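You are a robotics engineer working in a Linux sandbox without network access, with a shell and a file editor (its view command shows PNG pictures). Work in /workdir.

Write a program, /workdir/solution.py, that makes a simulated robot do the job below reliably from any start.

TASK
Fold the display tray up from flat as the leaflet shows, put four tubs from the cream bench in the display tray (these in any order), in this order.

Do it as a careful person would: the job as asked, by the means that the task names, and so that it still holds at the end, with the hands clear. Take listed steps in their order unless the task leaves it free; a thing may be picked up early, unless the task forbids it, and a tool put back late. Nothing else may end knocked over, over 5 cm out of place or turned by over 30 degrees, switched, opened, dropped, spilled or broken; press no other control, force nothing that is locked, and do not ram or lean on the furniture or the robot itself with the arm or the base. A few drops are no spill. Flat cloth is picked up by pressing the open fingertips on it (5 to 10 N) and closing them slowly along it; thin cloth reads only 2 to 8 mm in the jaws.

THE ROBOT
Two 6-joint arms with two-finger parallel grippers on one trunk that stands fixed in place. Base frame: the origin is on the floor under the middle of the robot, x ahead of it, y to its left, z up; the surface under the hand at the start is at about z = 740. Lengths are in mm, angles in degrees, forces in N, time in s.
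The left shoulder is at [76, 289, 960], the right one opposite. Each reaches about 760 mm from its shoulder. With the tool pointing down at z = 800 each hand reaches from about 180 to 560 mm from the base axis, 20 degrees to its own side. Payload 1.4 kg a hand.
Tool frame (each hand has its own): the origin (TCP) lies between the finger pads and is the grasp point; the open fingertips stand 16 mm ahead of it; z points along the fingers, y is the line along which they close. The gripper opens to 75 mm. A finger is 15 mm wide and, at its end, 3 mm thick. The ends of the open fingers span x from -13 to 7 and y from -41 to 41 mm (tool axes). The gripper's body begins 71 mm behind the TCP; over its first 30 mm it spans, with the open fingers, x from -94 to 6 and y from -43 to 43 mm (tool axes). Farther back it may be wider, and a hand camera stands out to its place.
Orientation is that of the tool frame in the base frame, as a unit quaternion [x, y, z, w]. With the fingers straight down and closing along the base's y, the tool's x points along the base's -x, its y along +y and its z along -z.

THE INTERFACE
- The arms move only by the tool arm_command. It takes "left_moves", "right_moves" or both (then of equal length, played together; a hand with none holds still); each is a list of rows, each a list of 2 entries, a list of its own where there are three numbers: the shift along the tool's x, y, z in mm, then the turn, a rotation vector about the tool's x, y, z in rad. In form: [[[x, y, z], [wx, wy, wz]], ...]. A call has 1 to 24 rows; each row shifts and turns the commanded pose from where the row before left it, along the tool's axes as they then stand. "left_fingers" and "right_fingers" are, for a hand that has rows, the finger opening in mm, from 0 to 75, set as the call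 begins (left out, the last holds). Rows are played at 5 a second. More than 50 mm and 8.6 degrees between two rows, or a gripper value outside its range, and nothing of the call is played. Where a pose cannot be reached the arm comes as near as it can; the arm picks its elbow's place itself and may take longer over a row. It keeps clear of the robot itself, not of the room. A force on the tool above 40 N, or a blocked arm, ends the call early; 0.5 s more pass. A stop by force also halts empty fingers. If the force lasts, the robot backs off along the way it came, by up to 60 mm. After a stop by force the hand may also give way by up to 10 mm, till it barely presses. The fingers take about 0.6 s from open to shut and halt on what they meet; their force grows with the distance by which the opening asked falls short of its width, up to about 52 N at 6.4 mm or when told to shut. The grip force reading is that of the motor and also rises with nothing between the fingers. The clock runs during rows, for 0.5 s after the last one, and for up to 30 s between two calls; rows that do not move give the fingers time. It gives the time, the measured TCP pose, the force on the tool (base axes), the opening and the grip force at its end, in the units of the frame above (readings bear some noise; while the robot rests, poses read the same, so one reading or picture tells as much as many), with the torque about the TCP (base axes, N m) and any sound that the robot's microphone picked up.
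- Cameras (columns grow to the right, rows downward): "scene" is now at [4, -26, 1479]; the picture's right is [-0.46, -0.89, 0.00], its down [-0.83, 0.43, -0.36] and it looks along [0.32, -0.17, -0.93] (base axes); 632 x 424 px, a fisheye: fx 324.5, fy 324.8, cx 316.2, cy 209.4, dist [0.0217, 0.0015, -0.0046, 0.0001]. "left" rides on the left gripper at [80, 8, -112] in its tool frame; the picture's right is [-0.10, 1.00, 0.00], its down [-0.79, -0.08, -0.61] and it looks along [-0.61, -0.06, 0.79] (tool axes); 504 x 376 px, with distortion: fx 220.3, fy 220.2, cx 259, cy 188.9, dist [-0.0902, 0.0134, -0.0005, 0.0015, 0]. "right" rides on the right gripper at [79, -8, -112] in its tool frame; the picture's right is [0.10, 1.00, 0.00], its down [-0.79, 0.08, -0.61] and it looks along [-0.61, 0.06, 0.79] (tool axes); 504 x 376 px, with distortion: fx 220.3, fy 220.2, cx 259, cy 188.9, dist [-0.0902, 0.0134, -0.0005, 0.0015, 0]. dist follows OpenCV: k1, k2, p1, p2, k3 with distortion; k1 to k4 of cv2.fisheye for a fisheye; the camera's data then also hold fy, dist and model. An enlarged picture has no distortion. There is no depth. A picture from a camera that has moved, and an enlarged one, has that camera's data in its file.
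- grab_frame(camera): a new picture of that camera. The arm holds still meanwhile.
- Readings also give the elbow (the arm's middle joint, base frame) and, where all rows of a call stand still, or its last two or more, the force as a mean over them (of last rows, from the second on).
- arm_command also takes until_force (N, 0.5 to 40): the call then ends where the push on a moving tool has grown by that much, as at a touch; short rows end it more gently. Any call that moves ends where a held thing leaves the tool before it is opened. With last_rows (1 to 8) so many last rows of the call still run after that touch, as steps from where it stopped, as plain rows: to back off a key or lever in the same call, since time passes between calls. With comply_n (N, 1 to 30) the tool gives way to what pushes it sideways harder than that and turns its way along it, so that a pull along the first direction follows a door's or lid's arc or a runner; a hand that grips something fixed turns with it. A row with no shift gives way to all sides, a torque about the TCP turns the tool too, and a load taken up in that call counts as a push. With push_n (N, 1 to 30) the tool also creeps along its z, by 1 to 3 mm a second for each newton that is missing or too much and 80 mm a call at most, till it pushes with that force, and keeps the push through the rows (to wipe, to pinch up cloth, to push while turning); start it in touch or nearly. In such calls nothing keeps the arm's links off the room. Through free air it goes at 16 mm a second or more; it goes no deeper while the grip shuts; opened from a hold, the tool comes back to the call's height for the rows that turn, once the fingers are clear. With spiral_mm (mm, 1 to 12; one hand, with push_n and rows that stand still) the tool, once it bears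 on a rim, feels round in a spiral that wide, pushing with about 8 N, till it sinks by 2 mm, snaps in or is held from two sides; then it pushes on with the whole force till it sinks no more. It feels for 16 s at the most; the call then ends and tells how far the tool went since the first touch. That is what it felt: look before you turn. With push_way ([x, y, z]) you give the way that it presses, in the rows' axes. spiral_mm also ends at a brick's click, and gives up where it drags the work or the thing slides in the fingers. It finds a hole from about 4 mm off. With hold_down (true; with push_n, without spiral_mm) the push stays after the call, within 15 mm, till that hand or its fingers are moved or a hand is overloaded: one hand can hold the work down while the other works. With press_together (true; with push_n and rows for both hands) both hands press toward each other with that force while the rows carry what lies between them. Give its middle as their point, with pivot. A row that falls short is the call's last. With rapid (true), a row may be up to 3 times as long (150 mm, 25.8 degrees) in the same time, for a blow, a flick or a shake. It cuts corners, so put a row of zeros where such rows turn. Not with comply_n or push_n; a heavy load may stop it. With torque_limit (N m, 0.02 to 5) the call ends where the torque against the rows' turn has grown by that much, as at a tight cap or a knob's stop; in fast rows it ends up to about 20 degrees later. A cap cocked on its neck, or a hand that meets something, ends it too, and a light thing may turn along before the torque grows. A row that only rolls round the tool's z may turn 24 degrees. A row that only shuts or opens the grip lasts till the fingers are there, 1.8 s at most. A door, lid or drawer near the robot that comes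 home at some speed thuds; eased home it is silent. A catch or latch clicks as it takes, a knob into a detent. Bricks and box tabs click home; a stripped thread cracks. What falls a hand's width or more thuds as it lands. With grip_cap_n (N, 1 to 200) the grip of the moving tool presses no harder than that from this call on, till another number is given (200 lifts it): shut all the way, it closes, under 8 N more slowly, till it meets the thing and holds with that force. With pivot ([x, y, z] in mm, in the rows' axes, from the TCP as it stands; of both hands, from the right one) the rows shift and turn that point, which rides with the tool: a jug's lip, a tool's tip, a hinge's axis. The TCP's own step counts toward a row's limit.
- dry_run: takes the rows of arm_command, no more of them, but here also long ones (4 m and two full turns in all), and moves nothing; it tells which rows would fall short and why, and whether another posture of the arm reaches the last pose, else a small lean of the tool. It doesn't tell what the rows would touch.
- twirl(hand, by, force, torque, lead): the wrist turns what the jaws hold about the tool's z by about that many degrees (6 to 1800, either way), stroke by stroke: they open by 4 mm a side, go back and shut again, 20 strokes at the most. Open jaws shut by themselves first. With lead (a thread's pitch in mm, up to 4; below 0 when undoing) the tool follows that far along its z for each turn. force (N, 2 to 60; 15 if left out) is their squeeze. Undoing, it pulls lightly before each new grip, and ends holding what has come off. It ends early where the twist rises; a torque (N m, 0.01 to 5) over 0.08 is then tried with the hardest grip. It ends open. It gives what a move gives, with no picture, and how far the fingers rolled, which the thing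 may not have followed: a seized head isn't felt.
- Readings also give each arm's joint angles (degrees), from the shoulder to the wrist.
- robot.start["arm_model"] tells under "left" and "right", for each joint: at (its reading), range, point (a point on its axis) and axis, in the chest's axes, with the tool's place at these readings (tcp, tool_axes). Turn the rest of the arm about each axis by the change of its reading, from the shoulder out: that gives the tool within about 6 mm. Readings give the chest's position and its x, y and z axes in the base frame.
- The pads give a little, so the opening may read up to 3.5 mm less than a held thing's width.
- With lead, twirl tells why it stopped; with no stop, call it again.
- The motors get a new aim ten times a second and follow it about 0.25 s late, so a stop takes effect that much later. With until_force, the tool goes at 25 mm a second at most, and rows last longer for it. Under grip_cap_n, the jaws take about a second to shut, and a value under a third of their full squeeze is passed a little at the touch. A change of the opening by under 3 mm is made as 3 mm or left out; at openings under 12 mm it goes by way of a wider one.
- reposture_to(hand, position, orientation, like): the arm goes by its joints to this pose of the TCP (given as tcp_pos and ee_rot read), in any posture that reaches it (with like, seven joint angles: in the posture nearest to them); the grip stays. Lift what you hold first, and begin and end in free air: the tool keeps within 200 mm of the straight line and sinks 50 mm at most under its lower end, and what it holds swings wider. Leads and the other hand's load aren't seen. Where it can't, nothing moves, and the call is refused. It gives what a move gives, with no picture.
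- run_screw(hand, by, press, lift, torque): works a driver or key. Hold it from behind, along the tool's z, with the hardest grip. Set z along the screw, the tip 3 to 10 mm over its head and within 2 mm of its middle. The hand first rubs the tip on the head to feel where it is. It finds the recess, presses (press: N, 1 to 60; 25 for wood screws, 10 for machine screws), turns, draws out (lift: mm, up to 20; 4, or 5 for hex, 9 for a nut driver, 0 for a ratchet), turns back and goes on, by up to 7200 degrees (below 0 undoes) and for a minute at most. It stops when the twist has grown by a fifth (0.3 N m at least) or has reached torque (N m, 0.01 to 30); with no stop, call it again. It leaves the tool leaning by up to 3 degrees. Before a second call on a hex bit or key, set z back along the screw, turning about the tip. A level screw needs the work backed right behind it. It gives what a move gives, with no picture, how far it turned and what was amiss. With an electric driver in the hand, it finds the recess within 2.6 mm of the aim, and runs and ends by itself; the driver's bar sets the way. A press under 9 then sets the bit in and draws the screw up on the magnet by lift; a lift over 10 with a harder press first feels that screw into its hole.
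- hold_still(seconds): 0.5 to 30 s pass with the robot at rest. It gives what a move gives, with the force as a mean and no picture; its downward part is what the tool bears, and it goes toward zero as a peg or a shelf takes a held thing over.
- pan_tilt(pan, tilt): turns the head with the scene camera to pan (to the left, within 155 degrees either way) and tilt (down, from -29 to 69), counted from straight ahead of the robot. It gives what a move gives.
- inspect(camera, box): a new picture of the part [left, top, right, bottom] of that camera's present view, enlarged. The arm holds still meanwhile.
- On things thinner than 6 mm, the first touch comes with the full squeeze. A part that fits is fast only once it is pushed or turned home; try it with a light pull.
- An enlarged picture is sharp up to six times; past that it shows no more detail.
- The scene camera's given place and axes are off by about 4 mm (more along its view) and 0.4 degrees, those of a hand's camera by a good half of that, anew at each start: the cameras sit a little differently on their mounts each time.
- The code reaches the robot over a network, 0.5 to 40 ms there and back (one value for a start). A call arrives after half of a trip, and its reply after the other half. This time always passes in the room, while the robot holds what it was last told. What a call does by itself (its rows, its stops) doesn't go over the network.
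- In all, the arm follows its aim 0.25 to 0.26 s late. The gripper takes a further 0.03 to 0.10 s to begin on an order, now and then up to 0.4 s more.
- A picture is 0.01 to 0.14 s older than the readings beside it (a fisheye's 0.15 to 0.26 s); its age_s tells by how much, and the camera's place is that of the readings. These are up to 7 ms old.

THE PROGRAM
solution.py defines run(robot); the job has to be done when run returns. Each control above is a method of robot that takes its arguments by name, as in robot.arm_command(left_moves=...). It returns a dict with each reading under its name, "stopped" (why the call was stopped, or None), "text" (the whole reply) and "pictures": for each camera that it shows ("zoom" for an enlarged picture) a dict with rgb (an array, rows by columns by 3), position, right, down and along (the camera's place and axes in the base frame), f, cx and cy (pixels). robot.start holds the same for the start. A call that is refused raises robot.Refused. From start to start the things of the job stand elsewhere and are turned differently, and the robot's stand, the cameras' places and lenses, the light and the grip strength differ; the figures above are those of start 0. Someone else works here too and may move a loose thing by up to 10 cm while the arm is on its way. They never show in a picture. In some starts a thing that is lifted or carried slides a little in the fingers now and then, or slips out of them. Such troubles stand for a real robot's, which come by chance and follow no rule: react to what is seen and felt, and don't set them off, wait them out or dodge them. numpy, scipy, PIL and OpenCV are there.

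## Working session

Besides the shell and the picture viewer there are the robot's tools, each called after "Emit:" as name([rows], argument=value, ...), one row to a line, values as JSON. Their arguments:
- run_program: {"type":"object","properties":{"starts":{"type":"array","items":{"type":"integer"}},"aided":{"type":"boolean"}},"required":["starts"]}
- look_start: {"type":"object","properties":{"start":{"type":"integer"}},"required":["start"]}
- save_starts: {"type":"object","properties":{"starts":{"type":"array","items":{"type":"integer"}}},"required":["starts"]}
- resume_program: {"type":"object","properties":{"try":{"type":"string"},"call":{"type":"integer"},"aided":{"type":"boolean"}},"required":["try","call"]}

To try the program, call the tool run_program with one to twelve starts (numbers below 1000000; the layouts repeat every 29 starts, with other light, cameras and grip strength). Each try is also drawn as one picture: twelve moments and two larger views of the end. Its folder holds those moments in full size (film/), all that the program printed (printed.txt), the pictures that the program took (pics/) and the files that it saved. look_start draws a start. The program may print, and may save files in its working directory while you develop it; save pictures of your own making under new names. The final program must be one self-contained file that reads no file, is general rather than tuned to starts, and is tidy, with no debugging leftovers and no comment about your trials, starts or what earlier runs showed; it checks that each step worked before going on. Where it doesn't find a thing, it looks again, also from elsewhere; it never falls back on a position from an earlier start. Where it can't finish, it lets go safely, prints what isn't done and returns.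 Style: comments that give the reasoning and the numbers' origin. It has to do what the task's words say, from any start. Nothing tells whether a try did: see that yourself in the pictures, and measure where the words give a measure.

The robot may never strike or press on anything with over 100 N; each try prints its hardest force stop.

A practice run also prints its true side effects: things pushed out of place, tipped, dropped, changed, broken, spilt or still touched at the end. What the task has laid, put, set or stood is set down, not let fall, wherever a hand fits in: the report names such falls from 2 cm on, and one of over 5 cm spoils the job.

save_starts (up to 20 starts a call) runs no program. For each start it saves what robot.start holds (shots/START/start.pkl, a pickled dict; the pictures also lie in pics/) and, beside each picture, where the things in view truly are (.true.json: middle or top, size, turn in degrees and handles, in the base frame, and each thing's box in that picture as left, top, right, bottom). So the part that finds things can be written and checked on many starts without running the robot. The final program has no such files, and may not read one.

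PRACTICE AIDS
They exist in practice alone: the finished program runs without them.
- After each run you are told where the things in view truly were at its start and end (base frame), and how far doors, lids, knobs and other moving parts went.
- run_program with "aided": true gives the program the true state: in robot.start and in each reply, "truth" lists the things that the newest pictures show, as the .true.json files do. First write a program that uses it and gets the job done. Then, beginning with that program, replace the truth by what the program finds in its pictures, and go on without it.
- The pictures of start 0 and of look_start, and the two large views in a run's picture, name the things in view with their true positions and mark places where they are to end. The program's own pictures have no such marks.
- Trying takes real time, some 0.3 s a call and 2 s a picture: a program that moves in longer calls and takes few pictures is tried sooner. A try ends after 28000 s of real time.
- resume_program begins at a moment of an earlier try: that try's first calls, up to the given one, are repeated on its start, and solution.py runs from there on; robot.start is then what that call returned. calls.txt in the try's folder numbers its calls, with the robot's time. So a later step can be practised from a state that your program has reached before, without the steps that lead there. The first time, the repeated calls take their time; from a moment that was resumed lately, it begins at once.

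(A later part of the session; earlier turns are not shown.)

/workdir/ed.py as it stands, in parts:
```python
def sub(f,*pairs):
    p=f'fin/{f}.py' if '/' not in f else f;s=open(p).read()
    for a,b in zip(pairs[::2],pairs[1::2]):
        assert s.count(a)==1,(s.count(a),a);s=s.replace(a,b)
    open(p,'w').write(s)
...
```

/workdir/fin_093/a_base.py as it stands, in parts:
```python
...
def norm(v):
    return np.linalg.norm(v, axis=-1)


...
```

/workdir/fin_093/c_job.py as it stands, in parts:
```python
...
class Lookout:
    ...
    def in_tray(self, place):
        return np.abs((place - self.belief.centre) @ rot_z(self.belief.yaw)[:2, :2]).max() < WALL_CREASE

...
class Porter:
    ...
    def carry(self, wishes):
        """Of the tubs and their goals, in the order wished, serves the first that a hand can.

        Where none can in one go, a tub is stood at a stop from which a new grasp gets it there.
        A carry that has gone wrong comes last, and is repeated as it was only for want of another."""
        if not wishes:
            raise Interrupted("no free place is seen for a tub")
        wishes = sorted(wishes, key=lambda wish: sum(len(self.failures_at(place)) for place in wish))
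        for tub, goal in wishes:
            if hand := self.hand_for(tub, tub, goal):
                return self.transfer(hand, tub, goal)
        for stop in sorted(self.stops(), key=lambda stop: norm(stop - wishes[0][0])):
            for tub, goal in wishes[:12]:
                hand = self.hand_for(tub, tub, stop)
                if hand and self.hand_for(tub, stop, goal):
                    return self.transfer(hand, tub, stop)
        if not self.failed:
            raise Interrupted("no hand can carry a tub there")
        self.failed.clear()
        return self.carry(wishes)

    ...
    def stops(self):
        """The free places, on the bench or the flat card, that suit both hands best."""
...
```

View /workdir/v.png

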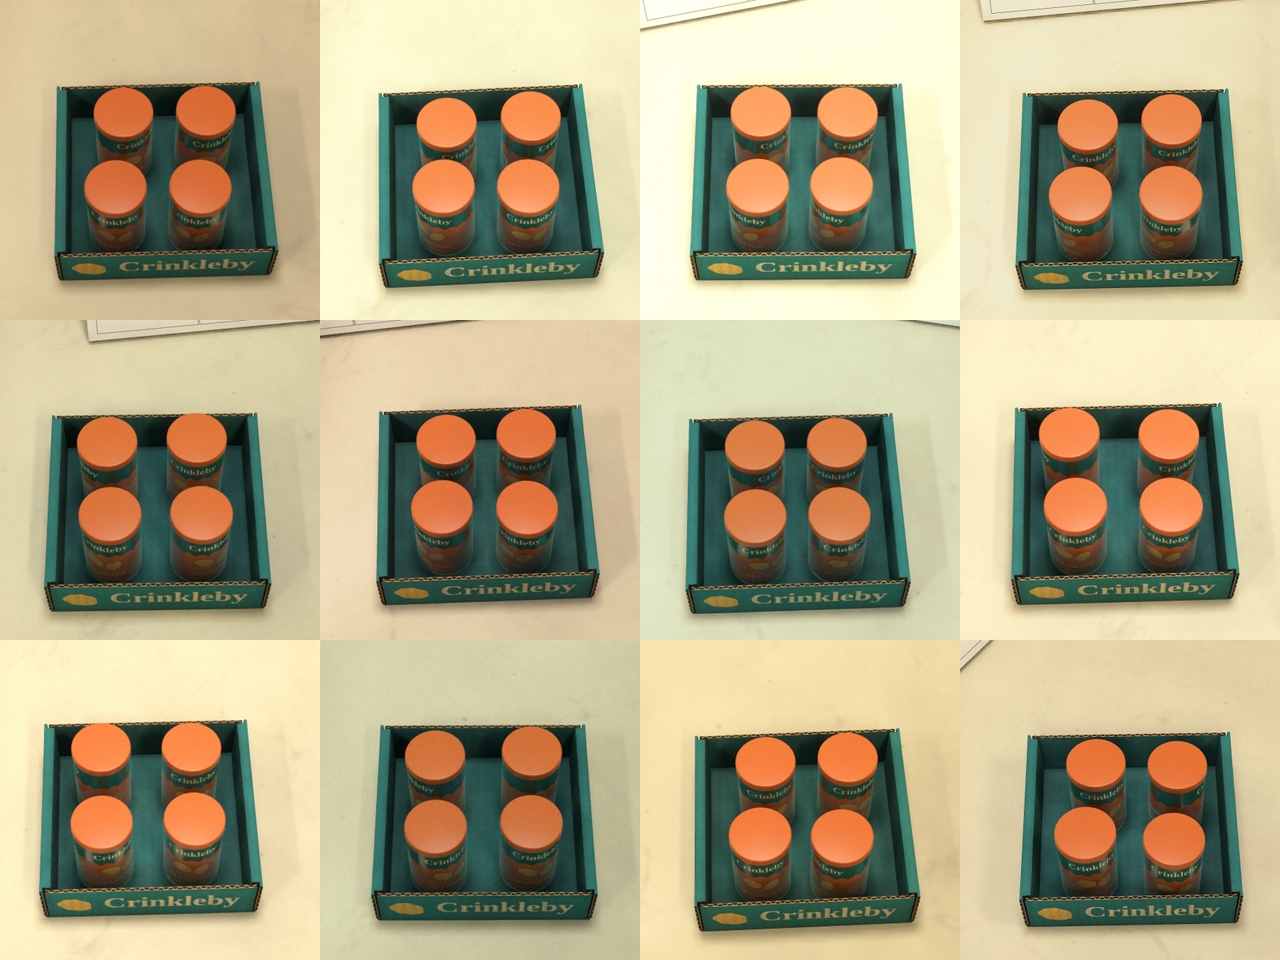

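```bash
cd /workdir && grep -n "def in_tray" -A4 fin/c_job.py && sed -n '/^class Job/,$p' fin/c_job.py
```

```text
154:    def in_tray(self, place):
155-        return np.abs((place - self.belief.centre) @ rot_z(self.belief.yaw)[:2, :2]).max() < WALL_CREASE
156-
157-    def other_than(self, tub):
158-        return [other for other in self.tubs + self.filled if other is not tub]
class Job:
    """Chooses each next step from what was last seen."""

    # Tries allowed for each kind of step: some four times as many as it needs.
    TRIES = {"survey": 5, "calibrate": 4, "stand_aside": 16, "drag": 14, "fold_side": 10,
             "swivel": 6, "fold_end": 10, "stand_in_tray": 16}
    # At the near ears the hand's camera is 232 mm nearer than the tray's middle, and the robot's
    # stand keeps it 188 mm off.
    NEAREST = 420

    def __init__(self, robot):
        chest = np.array(robot.start["chest position"], float)
        arms = {hand: Arm(robot.start["arm_model"][hand], chest) for hand in HANDS}
        self.belief = belief = Belief(arms)
        self.hands = hands = Hands(robot, arms, belief)
        self.lookout = lookout = Lookout(robot, hands, belief)
        self.porter, self.folder = Porter(hands, lookout, belief), Folder(hands, lookout, belief)
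        self.site, self.tries = None, Counter()

    def work(self):
        while True:
            name = "survey"
            try:
                self.lookout.survey(self.folder.begun, self.folder.firm)
                step, *details = self.next_step()
                if step is None:
                    return
                name = step.__name__
                self.count(name)
                step(*details)
            except Interrupted as reason:
                print(f"{name} was interrupted: {reason}")
                self.back_off()
                if name == "survey":
                    self.count(name)

    def count(self, name):
        self.tries[name] += 1
        if self.tries[name] > self.TRIES[name]:
            raise Unfinished(f"{name} did not succeed")

    def end_locked(self, end):
        return self.folder.stands("outer", end)

    def tray_complete(self):
        return self.end_locked(-1) and self.end_locked(1)

    def side_folded(self, sy):
        return self.folder.stands("wall", sy) and {("ear", sy, -1), ("ear", sy, 1)} <= self.folder.folded

    def next_step(self):
        belief, lookout, folder = self.belief, self.lookout, self.folder
        if self.site is None:
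            return (self.calibrate,)
        if self.tray_complete():
            if len(lookout.filled) == 4:
                return (None,)
            return (self.stand_in_tray,)
        for tub in sorted(lookout.tubs, key=lambda tub: norm(tub - belief.centre)):
            if self.room_at(tub[None])[0] < 0:
                return self.stand_aside, tub
        # The long walls face left and right at a yaw of 0, and the ends at 90 degrees.
        sides_done = self.side_folded(-1) and self.side_folded(1)
        turn = wrap((90 if sides_done else 0) - belief.yaw, 180)
        slack = 1.7 if folder.folded else 1  # once begun, the tray is not shifted for a trifle
        too_near = not sides_done and belief.centre[0] < self.NEAREST
        if too_near or norm(belief.centre - self.site) > 18 * slack or abs(turn) > 7 * slack:
            return folder.swivel if folder.folded else folder.drag, self.site, turn
        for hand in HANDS:
            sx, sy, _ = Side.facing(belief, hand).outward
            if not sides_done and not self.side_folded(sy):
                return folder.fold_side, hand
            if sides_done and not self.end_locked(sx):
                return folder.fold_end, hand

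    def calibrate(self):
        self.lookout.calibrate()
        self.site = self.choose_site()

    def choose_site(self):
        """Within the patch where both hands reach all their poses, the place with most room."""
        bench = self.lookout.bench
        places = grid((440, 0), 75, 5)
        places = places[(places[:, 0] >= self.NEAREST + 10) & (places[:, 0] < 475)]
        # The base (88 mm) and the fingers at the flaps' ends (205 mm) need the bench under them.
        room = np.min([bench.to_edge(places) - 88, bench.to_leaflet(places) - 205,
                       *(bench.to_edge(places + [0, y]) - 10 for y in (-205, 205))], axis=0)
        return places[np.argmax(np.minimum(room, 35) - 0.3 * norm(places - (440, 0)))]

    def room_at(self, places):
        """How far tubs would be from what the turning blank and the folding hands sweep.

        The blank reaches 205 mm from its middle and a hand at its ends 270; to these come a
        tub's radius and some 40 mm for the scatter of the slides."""
        beside = (np.abs(places - self.site) - [150, 335]).max(1)
        return np.minimum(distance_to_segment(places, self.belief.centre, self.site) - 275, beside)

    def stand_aside(self, tub):
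        places = grid((400, 0), 520, 10)
        places = places[self.lookout.free_on_bench(places, self.lookout.other_than(tub))
                        & (self.room_at(places) > 15)]
        # Near by, and where a hand reaches it upright (280 to 430 mm from its turret) if possible.
        reach = np.min([norm(places - arm.turret) for arm in self.hands.arms.values()], axis=0)
        cost = norm(places - tub) + 2 * np.maximum(np.abs(reach - 355) - 75, 0)
        goals = []
        for place in places[np.argsort(cost)]:
            if min(norm(place - arm.turret) for arm in self.hands.arms.values()) < 600 and all(
                    norm(place - goal) > 35 for goal in goals):
                goals.append(place)
        self.porter.carry([(tub, goal) for goal in goals[:40]])

    def stand_in_tray(self):
        """The nearest tub goes first, and the far slots are filled before the near ones."""
        lookout = self.lookout
        if not lookout.tubs:
            raise Interrupted("no other tub is seen standing on the bench")
        tubs = sorted(lookout.tubs, key=lambda place: norm(place - self.belief.centre))
        self.porter.carry([(tub, slot) for tub in tubs for slot in
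                           sorted(lookout.free, key=lambda slot: norm(slot - tub) - 1.5 * slot[0])])

    def back_off(self):
        """Lets go of whatever the fingers pinch and draws both hands up out of the work."""
        hands = self.hands
        for hand in sorted(HANDS, key=lambda hand: -hands.opening(hand)):
            for _ in range(3):
                try:
                    if 1 < hands.opening(hand) < 58:
                        hands.grip(hand, 60, rows=2)
                    p, R = hands.pose(hand)
                    if p[2] < BENCH + 130:
                        p = p - 20 * R[:, 2]
                        hands.move({hand: [hands.drawn_in(hand, Aim(place, R))
                                           for place in (p, on_bench(p[:2], 135))]}, step=15)
                    break
                except Interrupted:
                    continue

    def report(self):
        """What is still to do."""
        left = [f"long wall {i} and its ears" for i, sy in ((1, -1), (2, 1)) if not self.side_folded(sy)]
        left += [f"end wall {i}" for i, end in ((1, -1), (2, 1)) if not self.end_locked(end)]
        return ", ".join(left + [f"{4 - len(self.lookout.filled)} of the tubs"])


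def run(robot):
    job = Job(robot)
    try:
        job.work()
        print("Done: the tray is folded and locked, and the four tubs stand in it.")
    except (Unfinished, robot.Refused) as reason:
        job.back_off()
        print(f"Stopped, because {reason}. Not done: {job.report()}.")
```

```bash
cd /workdir && python3 - <<'E'
from ed import *
sub('fin/c_job.py','''        for stop in sorted(self.stops(), key=lambda stop: norm(stop - wishes[0][0])):
''','''        # The tray is filled only once it is folded, so its floor is the last choice for a stop.
        first = wishes[0][0]
        for stop in sorted(self.stops(), key=lambda stop: (self.lookout.in_tray(stop), norm(stop - first))):
''')
E
awk 'length>110' fin/*.py; python3 mk.py && time python3 t4.py 6 | tail -5
```

```text
2 36
('runs/077_start30003/38.state', 0, True, 4, 4, [('l', [299.0, 45.0], [250.0, 230.0]), ('l', [360.0, 322.0], [360.0, 390.0]), ('r', [622.0, -154.0], [640.0, -210.0]), ('r', [522.0, -193.0], [630.0, -330.0]), ('r', [640.0, -210.0], [508.0, -6.0]), ('r', [250.0, 230.0], [506.0, 66.0]), ('l', [360.0, 390.0], [434.0, 64.0]), ('r', [630.0, -330.0], [436.0, -8.0])], None, 0.6654858589172363)
216 216 [  8 107  66  22  13] [  0   0   0   0 216] [0.5 0.7 1.2]
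real	0m57.961s
user	1m53.961s
sys	0m0.173s
```

Emit:
run_program(starts=[40024,40025,40026,40027,40028,40029,40030,40031,40032,40033,40034,40035])

```text
start 40024: the program ran to its end; ended at 621 s after 403 calls; force stops 0; side effects: none; picture: runs/095_start40024/film.png
truly, at the start (base frame, mm): display tray middle [524.0, -1.0, 741.0], turned 63.0 degrees; tub middle [351.0, -205.0, 780.0], turned -122.0 degrees; display tray inside top [520.0, 1.0, 743.0], turned 63.0 degrees; tub middle [575.0, -259.0, 780.0], turned -98.0 degrees; tub middle [582.0, 268.0, 780.0], turned -64.0 degrees; tub middle [389.0, 256.0, 780.0], turned -117.0 degrees; display tray left back ear middle [375.0, -61.0, 741.0], turned to 0.0 degrees (shut 90.0, open 0.0); display tray back wall middle [430.0, 48.0, 741.0], turned to 0.0 degrees (shut 90.0, open 0.0); display tray left inner wall middle [447.0, -149.0, 741.0], turned to 0.0 degrees (shut 90.0, open 0.0); display tray left wall top middle [460.0, -125.0, 741.0], turned to 0.0 degrees (shut 90.0, open 0.0); display tray left outer wall middle [472.0, -101.0, 741.0], turned to 0.0 degrees (shut 90.0, open 0.0); display tray right back ear middle [487.0, 155.0, 741.0], turned to 0.0 degrees (shut 90.0, open 0.0); display tray left front ear middle [561.0, -156.0, 741.0], turned to 0.0 degrees (shut 90.0, open 0.0); display tray right outer wall middle [575.0, 99.0, 741.0], turned to 0.0 degrees (shut 90.0, open 0.0); display tray right wall top middle [588.0, 124.0, 741.0], turned to 0.0 degrees (shut 90.0, open 0.0); display tray right inner wall middle [600.0, 148.0, 741.0], turned to 0.0 degrees (shut 90.0, open 0.0)
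truly, at the end (base frame, mm): display tray middle [443.0, -17.0, 741.0], turned 91.0 degrees; tub middle [475.0, -56.0, 783.0], turned -72.0 degrees; display tray inside top [439.0, -17.0, 743.0], turned 91.0 degrees; tub middle [474.0, 13.0, 783.0], turned -92.0 degrees; tub middle [406.0, 21.0, 783.0], turned -119.0 degrees; tub middle [402.0, -48.0, 783.0], turned -92.0 degrees; display tray left back ear middle [399.0, -103.0, 765.0], turned to 89.7 degrees (shut 90.0, open 0.0); display tray left wall top middle [444.0, -103.0, 790.0], turned to 86.2 degrees (shut 90.0, open 0.0); display tray right back ear middle [397.0, 67.0, 765.0], turned to 89.7 degrees (shut 90.0, open 0.0); display tray left outer wall middle [444.0, -106.0, 766.0], turned to 89.4 degrees (shut 90.0, open 0.0); display tray right wall top middle [442.0, 68.0, 789.0], turned to 90.6 degrees (shut 90.0, open 0.0)
truly, parts that move: display tray left back ear turns from 90 (shut) to 0 (open) degrees: 0 at the start, -78.3 to 161.8 on the way, 89.7 at the end; display tray back wall turns from 90 (shut) to 0 (open) degrees: 0 at the start, -0.1 to 161 on the way, 89.4 at the end; display tray left inner wall turns from 90 (shut) to 0 (open) degrees: 0 at the start, 0 to 111.5 on the way, 92.9 at the end; display tray left wall top turns from 90 (shut) to 0 (open) degrees: 0 at the start, 0 to 99.2 on the way, 86.2 at the end; display tray left outer wall turns from 90 (shut) to 0 (open) degrees: 0 at the start, -0.1 to 92.1 on the way, 89.4 at the end; display tray right back ear turns from 90 (shut) to 0 (open) degrees: 0 at the start, -78.3 to 167.7 on the way, 89.7 at the end; display tray left front ear turns from 90 (shut) to 0 (open) degrees: 0 at the start, -78.3 to 159.3 on the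 way, 89.6 at the end; display tray right outer wall turns from 90 (shut) to 0 (open) degrees: 0 at the start, 0 to 90.5 on the way, 89.4 at the end
stand_aside was interrupted: the tub is not where it was
Done: the tray is folded and locked, and the four tubs stand in it.

start 40025: the program ran to its end; ended at 608 s after 393 calls; force stops 0; side effects: none; picture: runs/095_start40025/film.png
truly, at the start (base frame, mm): display tray middle [507.0, -121.0, 741.0], turned 35.0 degrees; tub middle [538.0, 133.0, 780.0], turned -118.0 degrees; display tray inside top [504.0, -118.0, 743.0], turned 35.0 degrees; tub middle [652.0, 157.0, 780.0], turned -66.0 degrees; tub middle [528.0, -379.0, 780.0], turned -60.0 degrees; tub middle [403.0, -378.0, 780.0], turned -79.0 degrees; display tray left inner wall middle [371.0, -218.0, 741.0], turned to 0.0 degrees (shut 90.0, open 0.0); display tray left wall top middle [393.0, -202.0, 741.0], turned to 0.0 degrees (shut 90.0, open 0.0); display tray left outer wall middle [415.0, -186.0, 741.0], turned to 0.0 degrees (shut 90.0, open 0.0); display tray left front ear middle [468.0, -277.0, 741.0], turned to 0.0 degrees (shut 90.0, open 0.0); display tray left back ear middle [347.0, -107.0, 741.0], turned to 0.0 degrees (shut 90.0, open 0.0); display tray front wall middle [568.0, -207.0, 741.0], turned to 0.0 degrees (shut 90.0, open 0.0); display tray back wall middle [445.0, -35.0, 741.0], turned to 0.0 degrees (shut 90.0, open 0.0); display tray right outer wall middle [598.0, -56.0, 741.0], turned to 0.0 degrees (shut 90.0, open 0.0); display tray right front ear middle [666.0, -136.0, 741.0], turned to 0.0 degrees (shut 90.0, open 0.0); display tray right wall top middle [621.0, -40.0, 741.0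], turned to 0.0 degrees (shut 90.0, open 0.0)
truly, at the end (base frame, mm): display tray middle [445.0, 0.0, 741.0], turned 91.0 degrees; tub middle [404.0, 31.0, 783.0], turned 24.0 degrees; display tray inside top [441.0, 0.0, 743.0], turned 91.0 degrees; tub middle [473.0, -28.0, 783.0], turned -149.0 degrees; tub middle [473.0, 39.0, 783.0], turned -84.0 degrees; tub middle [410.0, -37.0, 783.0], turned -59.0 degrees; display tray left back ear middle [402.0, -86.0, 765.0], turned to 89.7 degrees (shut 90.0, open 0.0); display tray left wall top middle [447.0, -85.0, 789.0], turned to 91.3 degrees (shut 90.0, open 0.0); display tray right back ear middle [398.0, 84.0, 765.0], turned to 89.7 degrees (shut 90.0, open 0.0); display tray right wall top middle [443.0, 86.0, 790.0], turned to 88.1 degrees (shut 90.0, open 0.0); display tray left outer wall middle [447.0, -88.0, 766.0], turned to 89.4 degrees (shut 90.0, open 0.0)
truly, parts that move: display tray left inner wall turns from 90 (shut) to 0 (open) degrees: 0 at the start, 0 to 113.3 on the way, 87.9 at the end; display tray left wall top turns from 90 (shut) to 0 (open) degrees: 0 at the start, 0 to 99.2 on the way, 91.3 at the end; display tray left outer wall turns from 90 (shut) to 0 (open) degrees: 0 at the start, 0 to 92.3 on the way, 89.4 at the end; display tray left front ear turns from 90 (shut) to 0 (open) degrees: 0 at the start, -77.3 to 161.4 on the way, 89.6 at the end; display tray left back ear turns from 90 (shut) to 0 (open) degrees: 0 at the start, -78.4 to 159.1 on the way, 89.7 at the end; display tray front wall turns from 90 (shut) to 0 (open) degrees: 0 at the start, -0.1 to 160.8 on the way, 89.4 at the end; display tray back wall turns from 90 (shut) to 0 (open) degrees: 0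 at the start, -0.1 to 161.1 on the way, 89.4 at the end; display tray right outer wall turns from 90 (shut) to 0 (open) degrees: 0 at the start, 0 to 90.5 on the way, 89.4 at the end
Done: the tray is folded and locked, and the four tubs stand in it.

start 40026: the program ran to its end; ended at 600 s after 391 calls; force stops 0; side effects: none; picture: runs/095_start40026/film.png
truly, at the start (base frame, mm): display tray middle [471.0, 30.0, 741.0], turned 46.0 degrees; tub middle [341.0, 298.0, 780.0], turned -59.0 degrees; display tray inside top [468.0, 32.0, 743.0], turned 46.0 degrees; tub middle [386.0, 432.0, 780.0], turned -119.0 degrees; tub middle [509.0, -194.0, 780.0], turned -106.0 degrees; tub middle [378.0, -226.0, 780.0], turned -89.0 degrees; display tray left inner wall middle [355.0, -90.0, 741.0], turned to 0.0 degrees (shut 90.0, open 0.0); display tray left wall top middle [374.0, -71.0, 741.0], turned to 0.0 degrees (shut 90.0, open 0.0); display tray left outer wall middle [393.0, -51.0, 741.0], turned to 0.0 degrees (shut 90.0, open 0.0); display tray left back ear middle [312.0, 15.0, 741.0], turned to 0.0 degrees (shut 90.0, open 0.0); display tray left front ear middle [461.0, -130.0, 741.0], turned to 0.0 degrees (shut 90.0, open 0.0); display tray back wall middle [395.0, 103.0, 741.0], turned to 0.0 degrees (shut 90.0, open 0.0); display tray front wall middle [547.0, -44.0, 741.0], turned to 0.0 degrees (shut 90.0, open 0.0); display tray right back ear middle [481.0, 190.0, 741.0], turned to 0.0 degrees (shut 90.0, open 0.0); display tray right outer wall middle [550.0, 110.0, 741.0], turned to 0.0 degrees (shut 90.0, open 0.0); display tray right wall top middle [569.0, 130.0, 741.0], turned to 0.0 degrees (shut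 90.0, open 0.0)
truly, at the end (base frame, mm): display tray middle [451.0, -6.0, 741.0], turned 90.0 degrees; tub middle [483.0, -43.0, 783.0], turned -85.0 degrees; display tray inside top [447.0, -6.0, 743.0], turned 90.0 degrees; tub middle [481.0, 27.0, 783.0], turned -50.0 degrees; tub middle [412.0, 29.0, 783.0], turned -69.0 degrees; tub middle [410.0, -37.0, 783.0], turned -167.0 degrees; display tray left back ear middle [407.0, -91.0, 765.0], turned to 89.7 degrees (shut 90.0, open 0.0); display tray right back ear middle [406.0, 79.0, 765.0], turned to 89.7 degrees (shut 90.0, open 0.0); display tray left wall top middle [452.0, -91.0, 790.0], turned to 83.5 degrees (shut 90.0, open 0.0); display tray right wall top middle [451.0, 80.0, 789.0], turned to 92.3 degrees (shut 90.0, open 0.0)
truly, parts that move: display tray left inner wall turns from 90 (shut) to 0 (open) degrees: 0 at the start, 0 to 110 on the way, 95.6 at the end; display tray left wall top turns from 90 (shut) to 0 (open) degrees: 0 at the start, 0 to 99.8 on the way, 83.5 at the end; display tray left outer wall turns from 90 (shut) to 0 (open) degrees: 0 at the start, 0 to 92.2 on the way, 89.4 at the end; display tray left back ear turns from 90 (shut) to 0 (open) degrees: 0 at the start, -78.1 to 161.6 on the way, 89.7 at the end; display tray left front ear turns from 90 (shut) to 0 (open) degrees: 0 at the start, -77.8 to 160.3 on the way, 89.6 at the end; display tray back wall turns from 90 (shut) to 0 (open) degrees: 0 at the start, -0.1 to 160.9 on the way, 89.4 at the end; display tray front wall turns from 90 (shut) to 0 (open) degrees: 0 at the start, -0.1 to 160.9 on the way, 89.4 at the end; display tray right back ear turns from 90 (shut) to 0 (open) degrees: 0 at the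 start, -76 to 165.8 on the way, 89.7 at the end
Done: the tray is folded and locked, and the four tubs stand in it.

start 40027: the program ran to its end; ended at 587 s after 382 calls; force stops 0; side effects: none; picture: runs/095_start40027/film.png
truly, at the start (base frame, mm): display tray middle [474.0, -37.0, 741.0], turned -108.0 degrees; tub middle [435.0, 224.0, 780.0], turned -76.0 degrees; display tray inside top [478.0, -38.0, 743.0], turned -108.0 degrees; tub middle [410.0, -429.0, 780.0], turned -62.0 degrees; tub middle [539.0, 232.0, 780.0], turned -116.0 degrees; tub middle [403.0, -329.0, 780.0], turned -96.0 degrees; display tray right inner wall middle [422.0, -195.0, 741.0], turned to 0.0 degrees (shut 90.0, open 0.0); display tray right front ear middle [337.0, -120.0, 741.0], turned to 0.0 degrees (shut 90.0, open 0.0); display tray right wall top middle [431.0, -170.0, 741.0], turned to 0.0 degrees (shut 90.0, open 0.0); display tray right outer wall middle [439.0, -144.0, 741.0], turned to 0.0 degrees (shut 90.0, open 0.0); display tray right back ear middle [536.0, -185.0, 741.0], turned to 0.0 degrees (shut 90.0, open 0.0); display tray front wall middle [374.0, -4.0, 741.0], turned to 0.0 degrees (shut 90.0, open 0.0); display tray back wall middle [575.0, -70.0, 741.0], turned to 0.0 degrees (shut 90.0, open 0.0); display tray left front ear middle [413.0, 111.0, 741.0], turned to 0.0 degrees (shut 90.0, open 0.0); display tray left outer wall middle [510.0, 70.0, 741.0], turned to 0.0 degrees (shut 90.0, open 0.0); display tray left wall top middle [518.0, 96.0, 741.0], turned to 0.0 degrees (shut 90.0, open 0.0)
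truly, at the end (base frame, mm): display tray middle [443.0, -3.0, 741.0], turned -89.0 degrees; tub middle [475.0, 38.0, 783.0], turned -136.0 degrees; display tray inside top [447.0, -3.0, 743.0], turned -89.0 degrees; tub middle [407.0, 33.0, 783.0], turned -116.0 degrees; tub middle [474.0, -43.0, 783.0], turned -59.0 degrees; tub middle [406.0, -40.0, 783.0], turned -35.0 degrees; display tray right front ear middle [398.0, -89.0, 765.0], turned to 89.7 degrees (shut 90.0, open 0.0); display tray right wall top middle [444.0, -89.0, 790.0], turned to 88.3 degrees (shut 90.0, open 0.0); display tray left front ear middle [397.0, 81.0, 765.0], turned to 89.7 degrees (shut 90.0, open 0.0)
truly, parts that move: display tray right inner wall turns from 90 (shut) to 0 (open) degrees: 0 at the start, 0 to 111.7 on the way, 90.9 at the end; display tray right front ear turns from 90 (shut) to 0 (open) degrees: 0 at the start, -78.9 to 159.9 on the way, 89.7 at the end; display tray right wall top turns from 90 (shut) to 0 (open) degrees: 0 at the start, 0 to 99.3 on the way, 88.3 at the end; display tray right outer wall turns from 90 (shut) to 0 (open) degrees: 0 at the start, -0.1 to 92.6 on the way, 89.4 at the end; display tray right back ear turns from 90 (shut) to 0 (open) degrees: 0 at the start, -78.2 to 160.5 on the way, 89.6 at the end; display tray front wall turns from 90 (shut) to 0 (open) degrees: 0 at the start, -0.1 to 161.2 on the way, 89.4 at the end; display tray back wall turns from 90 (shut) to 0 (open) degrees: 0 at the start, -0.1 to 161.1 on the way, 89.4 at the end; display tray left front ear turns from 90 (shut) to 0 (open) degrees: 0 at the start, -78.9 to 163.6 on the way, 89.7 at the end
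Done: the tray is folded and locked, and the four tubs stand in it.

start 40028: the program ran to its end; ended at 609 s after 397 calls; force stops 0; side effects: none; picture: runs/095_start40028/film.png
truly, at the start (base frame, mm): display tray middle [368.0, -29.0, 741.0], turned -99.0 degrees; tub middle [289.0, -279.0, 780.0], turned -121.0 degrees; display tray inside top [371.0, -30.0, 743.0], turned -99.0 degrees; tub middle [495.0, -346.0, 780.0], turned -50.0 degrees; tub middle [410.0, 278.0, 780.0], turned -86.0 degrees; tub middle [298.0, 280.0, 780.0], turned -54.0 degrees; display tray right outer wall middle [350.0, -140.0, 741.0], turned to 0.0 degrees (shut 90.0, open 0.0); display tray right wall top middle [346.0, -167.0, 741.0], turned to 0.0 degrees (shut 90.0, open 0.0); display tray right front ear middle [246.0, -133.0, 741.0], turned to 0.0 degrees (shut 90.0, open 0.0); display tray right inner wall middle [342.0, -194.0, 741.0], turned to 0.0 degrees (shut 90.0, open 0.0); display tray front wall middle [263.0, -13.0, 741.0], turned to 0.0 degrees (shut 90.0, open 0.0); display tray right back ear middle [452.0, -165.0, 741.0], turned to 0.0 degrees (shut 90.0, open 0.0); display tray left front ear middle [283.0, 107.0, 741.0], turned to 0.0 degrees (shut 90.0, open 0.0); display tray left inner wall middle [393.0, 136.0, 741.0], turned to 0.0 degrees (shut 90.0, open 0.0); display tray left wall top middle [389.0, 109.0, 741.0], turned to 0.0 degrees (shut 90.0, open 0.0); display tray left outer wall middle [385.0, 82.0, 741.0], turned to 0.0 degrees (shut 90.0, open 0.0)
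truly, at the end (base frame, mm): display tray middle [446.0, 74.0, 741.0], turned 89.0 degrees; tub middle [406.0, 33.0, 783.0], turned -123.0 degrees; display tray inside top [442.0, 74.0, 743.0], turned 89.0 degrees; tub middle [479.0, 107.0, 783.0], turned -120.0 degrees; tub middle [476.0, 41.0, 783.0], turned -101.0 degrees; tub middle [401.0, 102.0, 783.0], turned -24.0 degrees; display tray right back ear middle [402.0, 160.0, 765.0], turned to 89.7 degrees (shut 90.0, open 0.0); display tray right wall top middle [447.0, 160.0, 789.0], turned to 91.6 degrees (shut 90.0, open 0.0); display tray right outer wall middle [447.0, 163.0, 766.0], turned to 89.4 degrees (shut 90.0, open 0.0); display tray right inner wall middle [447.0, 156.0, 766.0], turned to 87.5 degrees (shut 90.0, open 0.0); display tray back wall middle [365.0, 75.0, 766.0], turned to 89.4 degrees (shut 90.0, open 0.0)
truly, parts that move: display tray right outer wall turns from 90 (shut) to 0 (open) degrees: 0 at the start, 0 to 90.5 on the way, 89.4 at the end; display tray right wall top turns from 90 (shut) to 0 (open) degrees: 0 at the start, 0 to 100 on the way, 91.6 at the end; display tray right front ear turns from 90 (shut) to 0 (open) degrees: 0 at the start, -78 to 161.5 on the way, 89.7 at the end; display tray right inner wall turns from 90 (shut) to 0 (open) degrees: 0 at the start, 0 to 109.8 on the way, 87.5 at the end; display tray front wall turns from 90 (shut) to 0 (open) degrees: 0 at the start, -0.1 to 161 on the way, 89.4 at the end; display tray right back ear turns from 90 (shut) to 0 (open) degrees: 0 at the start, -72.8 to 159.5 on the way, 89.7 at the end; display tray left front ear turns from 90 (shut) to 0 (open) degrees: 0 at the start, -78 to 163.5 on the way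, 89.6 at the end; display tray left inner wall turns from 90 (shut) to 0 (open) degrees: 0 at the start, -0.4 to 110.8 on the way, 91.7 at the end
Done: the tray is folded and locked, and the four tubs stand in it.

start 40029: the program ran to its end; ended at 598 s after 385 calls; force stops 0; side effects: none; picture: runs/095_start40029/film.png
truly, at the start (base frame, mm): display tray middle [449.0, -39.0, 741.0], turned -108.0 degrees; tub middle [424.0, 205.0, 780.0], turned -73.0 degrees; display tray inside top [453.0, -40.0, 743.0], turned -108.0 degrees; tub middle [560.0, 220.0, 780.0], turned -105.0 degrees; tub middle [570.0, -284.0, 780.0], turned -108.0 degrees; tub middle [447.0, -298.0, 780.0], turned -99.0 degrees; display tray right front ear middle [312.0, -121.0, 741.0], turned to 0.0 degrees (shut 90.0, open 0.0); display tray right wall top middle [405.0, -171.0, 741.0], turned to 0.0 degrees (shut 90.0, open 0.0); display tray right outer wall middle [413.0, -145.0, 741.0], turned to 0.0 degrees (shut 90.0, open 0.0); display tray right inner wall middle [396.0, -197.0, 741.0], turned to 0.0 degrees (shut 90.0, open 0.0); display tray front wall middle [349.0, -5.0, 741.0], turned to 0.0 degrees (shut 90.0, open 0.0); display tray right back ear middle [510.0, -187.0, 741.0], turned to 0.0 degrees (shut 90.0, open 0.0); display tray back wall middle [549.0, -72.0, 741.0], turned to -0.0 degrees (shut 90.0, open 0.0); display tray left front ear middle [388.0, 110.0, 741.0], turned to 0.0 degrees (shut 90.0, open 0.0); display tray left outer wall middle [484.0, 68.0, 741.0], turned to 0.0 degrees (shut 90.0, open 0.0); display tray left wall top middle [493.0, 94.0, 741.0], turned to 0.0 degrees (shut 90.0, open 0.0)
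truly, at the end (base frame, mm): display tray middle [438.0, -6.0, 741.0], turned -89.0 degrees; tub middle [468.0, 34.0, 783.0], turned -132.0 degrees; display tray inside top [442.0, -6.0, 743.0], turned -89.0 degrees; tub middle [472.0, -45.0, 783.0], turned -124.0 degrees; tub middle [399.0, -47.0, 783.0], turned -132.0 degrees; tub middle [400.0, 30.0, 783.0], turned -96.0 degrees; display tray right front ear middle [395.0, -92.0, 765.0], turned to 89.7 degrees (shut 90.0, open 0.0); display tray right wall top middle [440.0, -91.0, 790.0], turned to 83.5 degrees (shut 90.0, open 0.0); display tray right outer wall middle [440.0, -95.0, 766.0], turned to 89.4 degrees (shut 90.0, open 0.0); display tray right inner wall middle [440.0, -87.0, 767.0], turned to 95.6 degrees (shut 90.0, open 0.0); display tray left front ear middle [390.0, 78.0, 765.0], turned to 89.7 degrees (shut 90.0, open 0.0)
truly, parts that move: display tray right front ear turns from 90 (shut) to 0 (open) degrees: 0 at the start, -78.6 to 158.8 on the way, 89.7 at the end; display tray right wall top turns from 90 (shut) to 0 (open) degrees: 0 at the start, 0 to 99.3 on the way, 83.5 at the end; display tray right outer wall turns from 90 (shut) to 0 (open) degrees: 0 at the start, -0.1 to 93.2 on the way, 89.4 at the end; display tray right inner wall turns from 90 (shut) to 0 (open) degrees: 0 at the start, 0 to 112.8 on the way, 95.6 at the end; display tray front wall turns from 90 (shut) to 0 (open) degrees: 0 at the start, -0.1 to 161.2 on the way, 89.4 at the end; display tray right back ear turns from 90 (shut) to 0 (open) degrees: 0 at the start, -77.7 to 160.6 on the way, 89.6 at the end; display tray back wall turns from 90 (shut) to 0 (open) degrees: -0 at the start, -0.1 to 160.9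 on the way, 89.4 at the end; display tray left front ear turns from 90 (shut) to 0 (open) degrees: 0 at the start, -77.8 to 160.5 on the way, 89.7 at the end
Done: the tray is folded and locked, and the four tubs stand in it.

start 40030: the program ran to its end; ended at 576 s after 375 calls; force stops 0; side effects: none; picture: runs/095_start40030/film.png
truly, at the start (base frame, mm): display tray middle [474.0, -71.0, 741.0], turned -91.0 degrees; tub middle [500.0, -453.0, 780.0], turned -55.0 degrees; display tray inside top [478.0, -71.0, 743.0], turned -91.0 degrees; tub middle [509.0, 251.0, 780.0], turned -120.0 degrees; tub middle [405.0, 200.0, 780.0], turned -88.0 degrees; tub middle [389.0, -304.0, 780.0], turned -128.0 degrees; display tray right front ear middle [367.0, -190.0, 741.0], turned to 0.0 degrees (shut 90.0, open 0.0); display tray right wall top middle [471.0, -211.0, 741.0], turned to 0.0 degrees (shut 90.0, open 0.0); display tray right inner wall middle [470.0, -238.0, 741.0], turned to 0.0 degrees (shut 90.0, open 0.0); display tray left front ear middle [372.0, 53.0, 741.0], turned to 0.0 degrees (shut 90.0, open 0.0); display tray right outer wall middle [472.0, -184.0, 741.0], turned to 0.0 degrees (shut 90.0, open 0.0); display tray front wall middle [368.0, -69.0, 741.0], turned to 0.0 degrees (shut 90.0, open 0.0); display tray left wall top middle [477.0, 69.0, 741.0], turned to 0.0 degrees (shut 90.0, open 0.0); display tray left outer wall middle [476.0, 41.0, 741.0], turned to 0.0 degrees (shut 90.0, open 0.0); display tray left inner wall middle [478.0, 96.0, 741.0], turned to 0.0 degrees (shut 90.0, open 0.0); display tray right back ear middle [576.0, -195.0, 741.0], turned to 0.0 degrees (shut 90.0, open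 0.0)
truly, at the end (base frame, mm): display tray middle [428.0, -12.0, 741.0], turned -90.0 degrees; tub middle [457.0, -49.0, 783.0], turned -95.0 degrees; display tray inside top [432.0, -12.0, 743.0], turned -90.0 degrees; tub middle [461.0, 27.0, 783.0], turned -168.0 degrees; tub middle [392.0, 27.0, 783.0], turned -115.0 degrees; tub middle [388.0, -47.0, 783.0], turned -30.0 degrees; display tray left front ear middle [383.0, 73.0, 765.0], turned to 89.7 degrees (shut 90.0, open 0.0); display tray right front ear middle [382.0, -97.0, 765.0], turned to 89.7 degrees (shut 90.0, open 0.0); display tray left wall top middle [428.0, 73.0, 789.0], turned to 94.6 degrees (shut 90.0, open 0.0); display tray right wall top middle [428.0, -97.0, 790.0], turned to 80.6 degrees (shut 90.0, open 0.0)
truly, parts that move: display tray right front ear turns from 90 (shut) to 0 (open) degrees: 0 at the start, -77.7 to 160 on the way, 89.7 at the end; display tray right wall top turns from 90 (shut) to 0 (open) degrees: 0 at the start, -0.2 to 99.8 on the way, 80.6 at the end; display tray right inner wall turns from 90 (shut) to 0 (open) degrees: 0 at the start, 0 to 111.6 on the way, 98.4 at the end; display tray left front ear turns from 90 (shut) to 0 (open) degrees: 0 at the start, -77 to 161.3 on the way, 89.7 at the end; display tray right outer wall turns from 90 (shut) to 0 (open) degrees: 0 at the start, -0.1 to 92.7 on the way, 89.5 at the end; display tray front wall turns from 90 (shut) to 0 (open) degrees: 0 at the start, -0.1 to 160.9 on the way, 89.4 at the end; display tray left wall top turns from 90 (shut) to 0 (open) degrees: 0 at the start, -0.2 to 100 on the way, 94.6 at the end; display tray left outer wall turns from 90 (shut) to 0 (open) degrees: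 0 at the start, -0.1 to 90.5 on the way, 89.4 at the end
Done: the tray is folded and locked, and the four tubs stand in it.

start 40031: the program ran to its end; ended at 579 s after 386 calls; force stops 0; side effects: none; picture: runs/095_start40031/film.png
truly, at the start (base frame, mm): display tray middle [484.0, 18.0, 741.0], turned 117.0 degrees; tub middle [261.0, -139.0, 780.0], turned -84.0 degrees; display tray inside top [480.0, 16.0, 743.0], turned 117.0 degrees; tub middle [302.0, 222.0, 780.0], turned -64.0 degrees; tub middle [351.0, -181.0, 780.0], turned -115.0 degrees; tub middle [445.0, 367.0, 780.0], turned -82.0 degrees; display tray back wall middle [390.0, -30.0, 741.0], turned to 0.0 degrees (shut 90.0, open 0.0); display tray left back ear middle [447.0, -138.0, 741.0], turned to 0.0 degrees (shut 90.0, open 0.0); display tray right back ear middle [335.0, 78.0, 741.0], turned to 0.0 degrees (shut 90.0, open 0.0); display tray right inner wall middle [407.0, 166.0, 741.0], turned to 0.0 degrees (shut 90.0, open 0.0); display tray right wall top middle [419.0, 143.0, 741.0], turned to 0.0 degrees (shut 90.0, open 0.0); display tray right outer wall middle [432.0, 118.0, 741.0], turned to 0.0 degrees (shut 90.0, open 0.0); display tray left outer wall middle [535.0, -82.0, 741.0], turned to 0.0 degrees (shut 90.0, open 0.0); display tray left wall top middle [548.0, -106.0, 741.0], turned to 0.0 degrees (shut 90.0, open 0.0); display tray right front ear middle [521.0, 174.0, 741.0], turned to 0.0 degrees (shut 90.0, open 0.0); display tray left inner wall middle [560.0, -130.0, 741.0], turned to 0.0 degrees (shut 90.0, open 0.0)
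truly, at the end (base frame, mm): display tray middle [430.0, 10.0, 741.0], turned -89.0 degrees; tub middle [396.0, -22.0, 783.0], turned -129.0 degrees; display tray inside top [434.0, 10.0, 743.0], turned -89.0 degrees; tub middle [462.0, -25.0, 783.0], turned -88.0 degrees; tub middle [392.0, 44.0, 783.0], turned -52.0 degrees; tub middle [463.0, 51.0, 783.0], turned -178.0 degrees; display tray left front ear middle [384.0, 94.0, 765.0], turned to 89.7 degrees (shut 90.0, open 0.0); display tray right front ear middle [387.0, -76.0, 765.0], turned to 89.7 degrees (shut 90.0, open 0.0); display tray left wall top middle [429.0, 95.0, 790.0], turned to 86.8 degrees (shut 90.0, open 0.0); display tray right wall top middle [432.0, -75.0, 789.0], turned to 91.4 degrees (shut 90.0, open 0.0); display tray left outer wall middle [429.0, 99.0, 766.0], turned to 89.4 degrees (shut 90.0, open 0.0)
truly, parts that move: display tray back wall turns from 90 (shut) to 0 (open) degrees: 0 at the start, -0.1 to 161.3 on the way, 89.4 at the end; display tray left back ear turns from 90 (shut) to 0 (open) degrees: 0 at the start, -78.9 to 170 on the way, 89.7 at the end; display tray right back ear turns from 90 (shut) to 0 (open) degrees: 0 at the start, -78.9 to 159 on the way, 89.6 at the end; display tray right inner wall turns from 90 (shut) to 0 (open) degrees: 0 at the start, 0 to 110.4 on the way, 87.8 at the end; display tray right wall top turns from 90 (shut) to 0 (open) degrees: 0 at the start, 0 to 99.3 on the way, 91.4 at the end; display tray right outer wall turns from 90 (shut) to 0 (open) degrees: 0 at the start, -0.1 to 92.5 on the way, 89.4 at the end; display tray left outer wall turns from 90 (shut) to 0 (open) degrees: 0 at the start, 0 to 90.5 on the way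, 89.4 at the end; display tray left wall top turns from 90 (shut) to 0 (open) degrees: 0 at the start, 0 to 100 on the way, 86.8 at the end
Done: the tray is folded and locked, and the four tubs stand in it.

start 40032: the program ran to its end; ended at 673 s after 424 calls; force stops 0; side effects: none; picture: runs/095_start40032/film.png
truly, at the start (base frame, mm): display tray middle [518.0, 43.0, 741.0], turned 71.0 degrees; tub middle [495.0, -245.0, 780.0], turned -111.0 degrees; display tray inside top [514.0, 44.0, 743.0], turned 71.0 degrees; tub middle [591.0, -223.0, 780.0], turned -115.0 degrees; tub middle [418.0, 356.0, 780.0], turned -115.0 degrees; tub middle [535.0, 342.0, 780.0], turned -84.0 degrees; display tray right back ear middle [458.0, 191.0, 741.0], turned to 0.0 degrees (shut 90.0, open 0.0); display tray back wall middle [418.0, 76.0, 741.0], turned to 0.0 degrees (shut 90.0, open 0.0); display tray left back ear middle [380.0, -39.0, 741.0], turned to 0.0 degrees (shut 90.0, open 0.0); display tray right outer wall middle [554.0, 149.0, 741.0], turned to 0.0 degrees (shut 90.0, open 0.0); display tray right wall top middle [562.0, 175.0, 741.0], turned to 0.0 degrees (shut 90.0, open 0.0); display tray right inner wall middle [571.0, 201.0, 741.0], turned to 0.0 degrees (shut 90.0, open 0.0); display tray left inner wall middle [465.0, -115.0, 741.0], turned to 0.0 degrees (shut 90.0, open 0.0); display tray left wall top middle [473.0, -90.0, 741.0], turned to 0.0 degrees (shut 90.0, open 0.0); display tray left outer wall middle [482.0, -64.0, 741.0], turned to 0.0 degrees (shut 90.0, open 0.0); display tray right front ear middle [655.0, 125.0, 741.0], turned to 0.0 degrees (shut 90.0, open 0.0)
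truly, at the end (base frame, mm): display tray middle [480.0, -10.0, 741.0], turned 91.0 degrees; tub middle [505.0, -49.0, 783.0], turned -84.0 degrees; display tray inside top [476.0, -10.0, 743.0], turned 91.0 degrees; tub middle [438.0, -48.0, 783.0], turned -144.0 degrees; tub middle [507.0, 33.0, 783.0], turned -171.0 degrees; tub middle [437.0, 27.0, 783.0], turned -121.0 degrees; display tray left back ear middle [436.0, -96.0, 765.0], turned to 89.7 degrees (shut 90.0, open 0.0); display tray left wall top middle [481.0, -95.0, 790.0], turned to 90.4 degrees (shut 90.0, open 0.0)
truly, parts that move: display tray right back ear turns from 90 (shut) to 0 (open) degrees: 0 at the start, -78.4 to 161.7 on the way, 89.7 at the end; display tray back wall turns from 90 (shut) to 0 (open) degrees: 0 at the start, -0.1 to 161.1 on the way, 89.4 at the end; display tray left back ear turns from 90 (shut) to 0 (open) degrees: 0 at the start, -78.4 to 159.4 on the way, 89.7 at the end; display tray right outer wall turns from 90 (shut) to 0 (open) degrees: 0 at the start, 0 to 90.5 on the way, 89.4 at the end; display tray right wall top turns from 90 (shut) to 0 (open) degrees: 0 at the start, -1 to 100 on the way, 90.5 at the end; display tray right inner wall turns from 90 (shut) to 0 (open) degrees: 0 at the start, -0.8 to 110.1 on the way, 88.7 at the end; display tray left inner wall turns from 90 (shut) to 0 (open) degrees: 0 at the start, 0 to 111.2 on the way, 88.8 at the end; display tray left wall top turns from 90 (shut) to 0 (open) degrees: 0 at the start, 0 to 99.3 on the way, 90.4 at the end
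fold_end was interrupted: the edge of the card does not come up
Done: the tray is folded and locked, and the four tubs stand in it.

start 40033: the program ran to its end; ended at 612 s after 396 calls; force stops 0; side effects: none; picture: runs/095_start40033/film.png
truly, at the start (base frame, mm): display tray middle [453.0, 43.0, 741.0], turned 87.0 degrees; tub middle [577.0, 321.0, 780.0], turned -74.0 degrees; display tray inside top [449.0, 43.0, 743.0], turned 87.0 degrees; tub middle [313.0, -179.0, 780.0], turned -107.0 degrees; tub middle [364.0, -347.0, 780.0], turned -69.0 degrees; tub middle [377.0, 340.0, 780.0], turned -93.0 degrees; display tray left back ear middle [342.0, -73.0, 741.0], turned to 0.0 degrees (shut 90.0, open 0.0); display tray right back ear middle [355.0, 170.0, 741.0], turned to 0.0 degrees (shut 90.0, open 0.0); display tray left inner wall middle [444.0, -123.0, 741.0], turned to 0.0 degrees (shut 90.0, open 0.0); display tray left wall top middle [445.0, -96.0, 741.0], turned to 0.0 degrees (shut 90.0, open 0.0); display tray left outer wall middle [447.0, -69.0, 741.0], turned to 0.0 degrees (shut 90.0, open 0.0); display tray back wall middle [347.0, 49.0, 741.0], turned to 0.0 degrees (shut 90.0, open 0.0); display tray right outer wall middle [458.0, 156.0, 741.0], turned to 0.0 degrees (shut 90.0, open 0.0); display tray right wall top middle [460.0, 183.0, 741.0], turned to 0.0 degrees (shut 90.0, open 0.0); display tray right inner wall middle [461.0, 210.0, 741.0], turned to 0.0 degrees (shut 90.0, open 0.0); display tray left front ear middle [550.0, -84.0, 741.0], turned to 0.0 degrees (shut 90.0, open 0.0)
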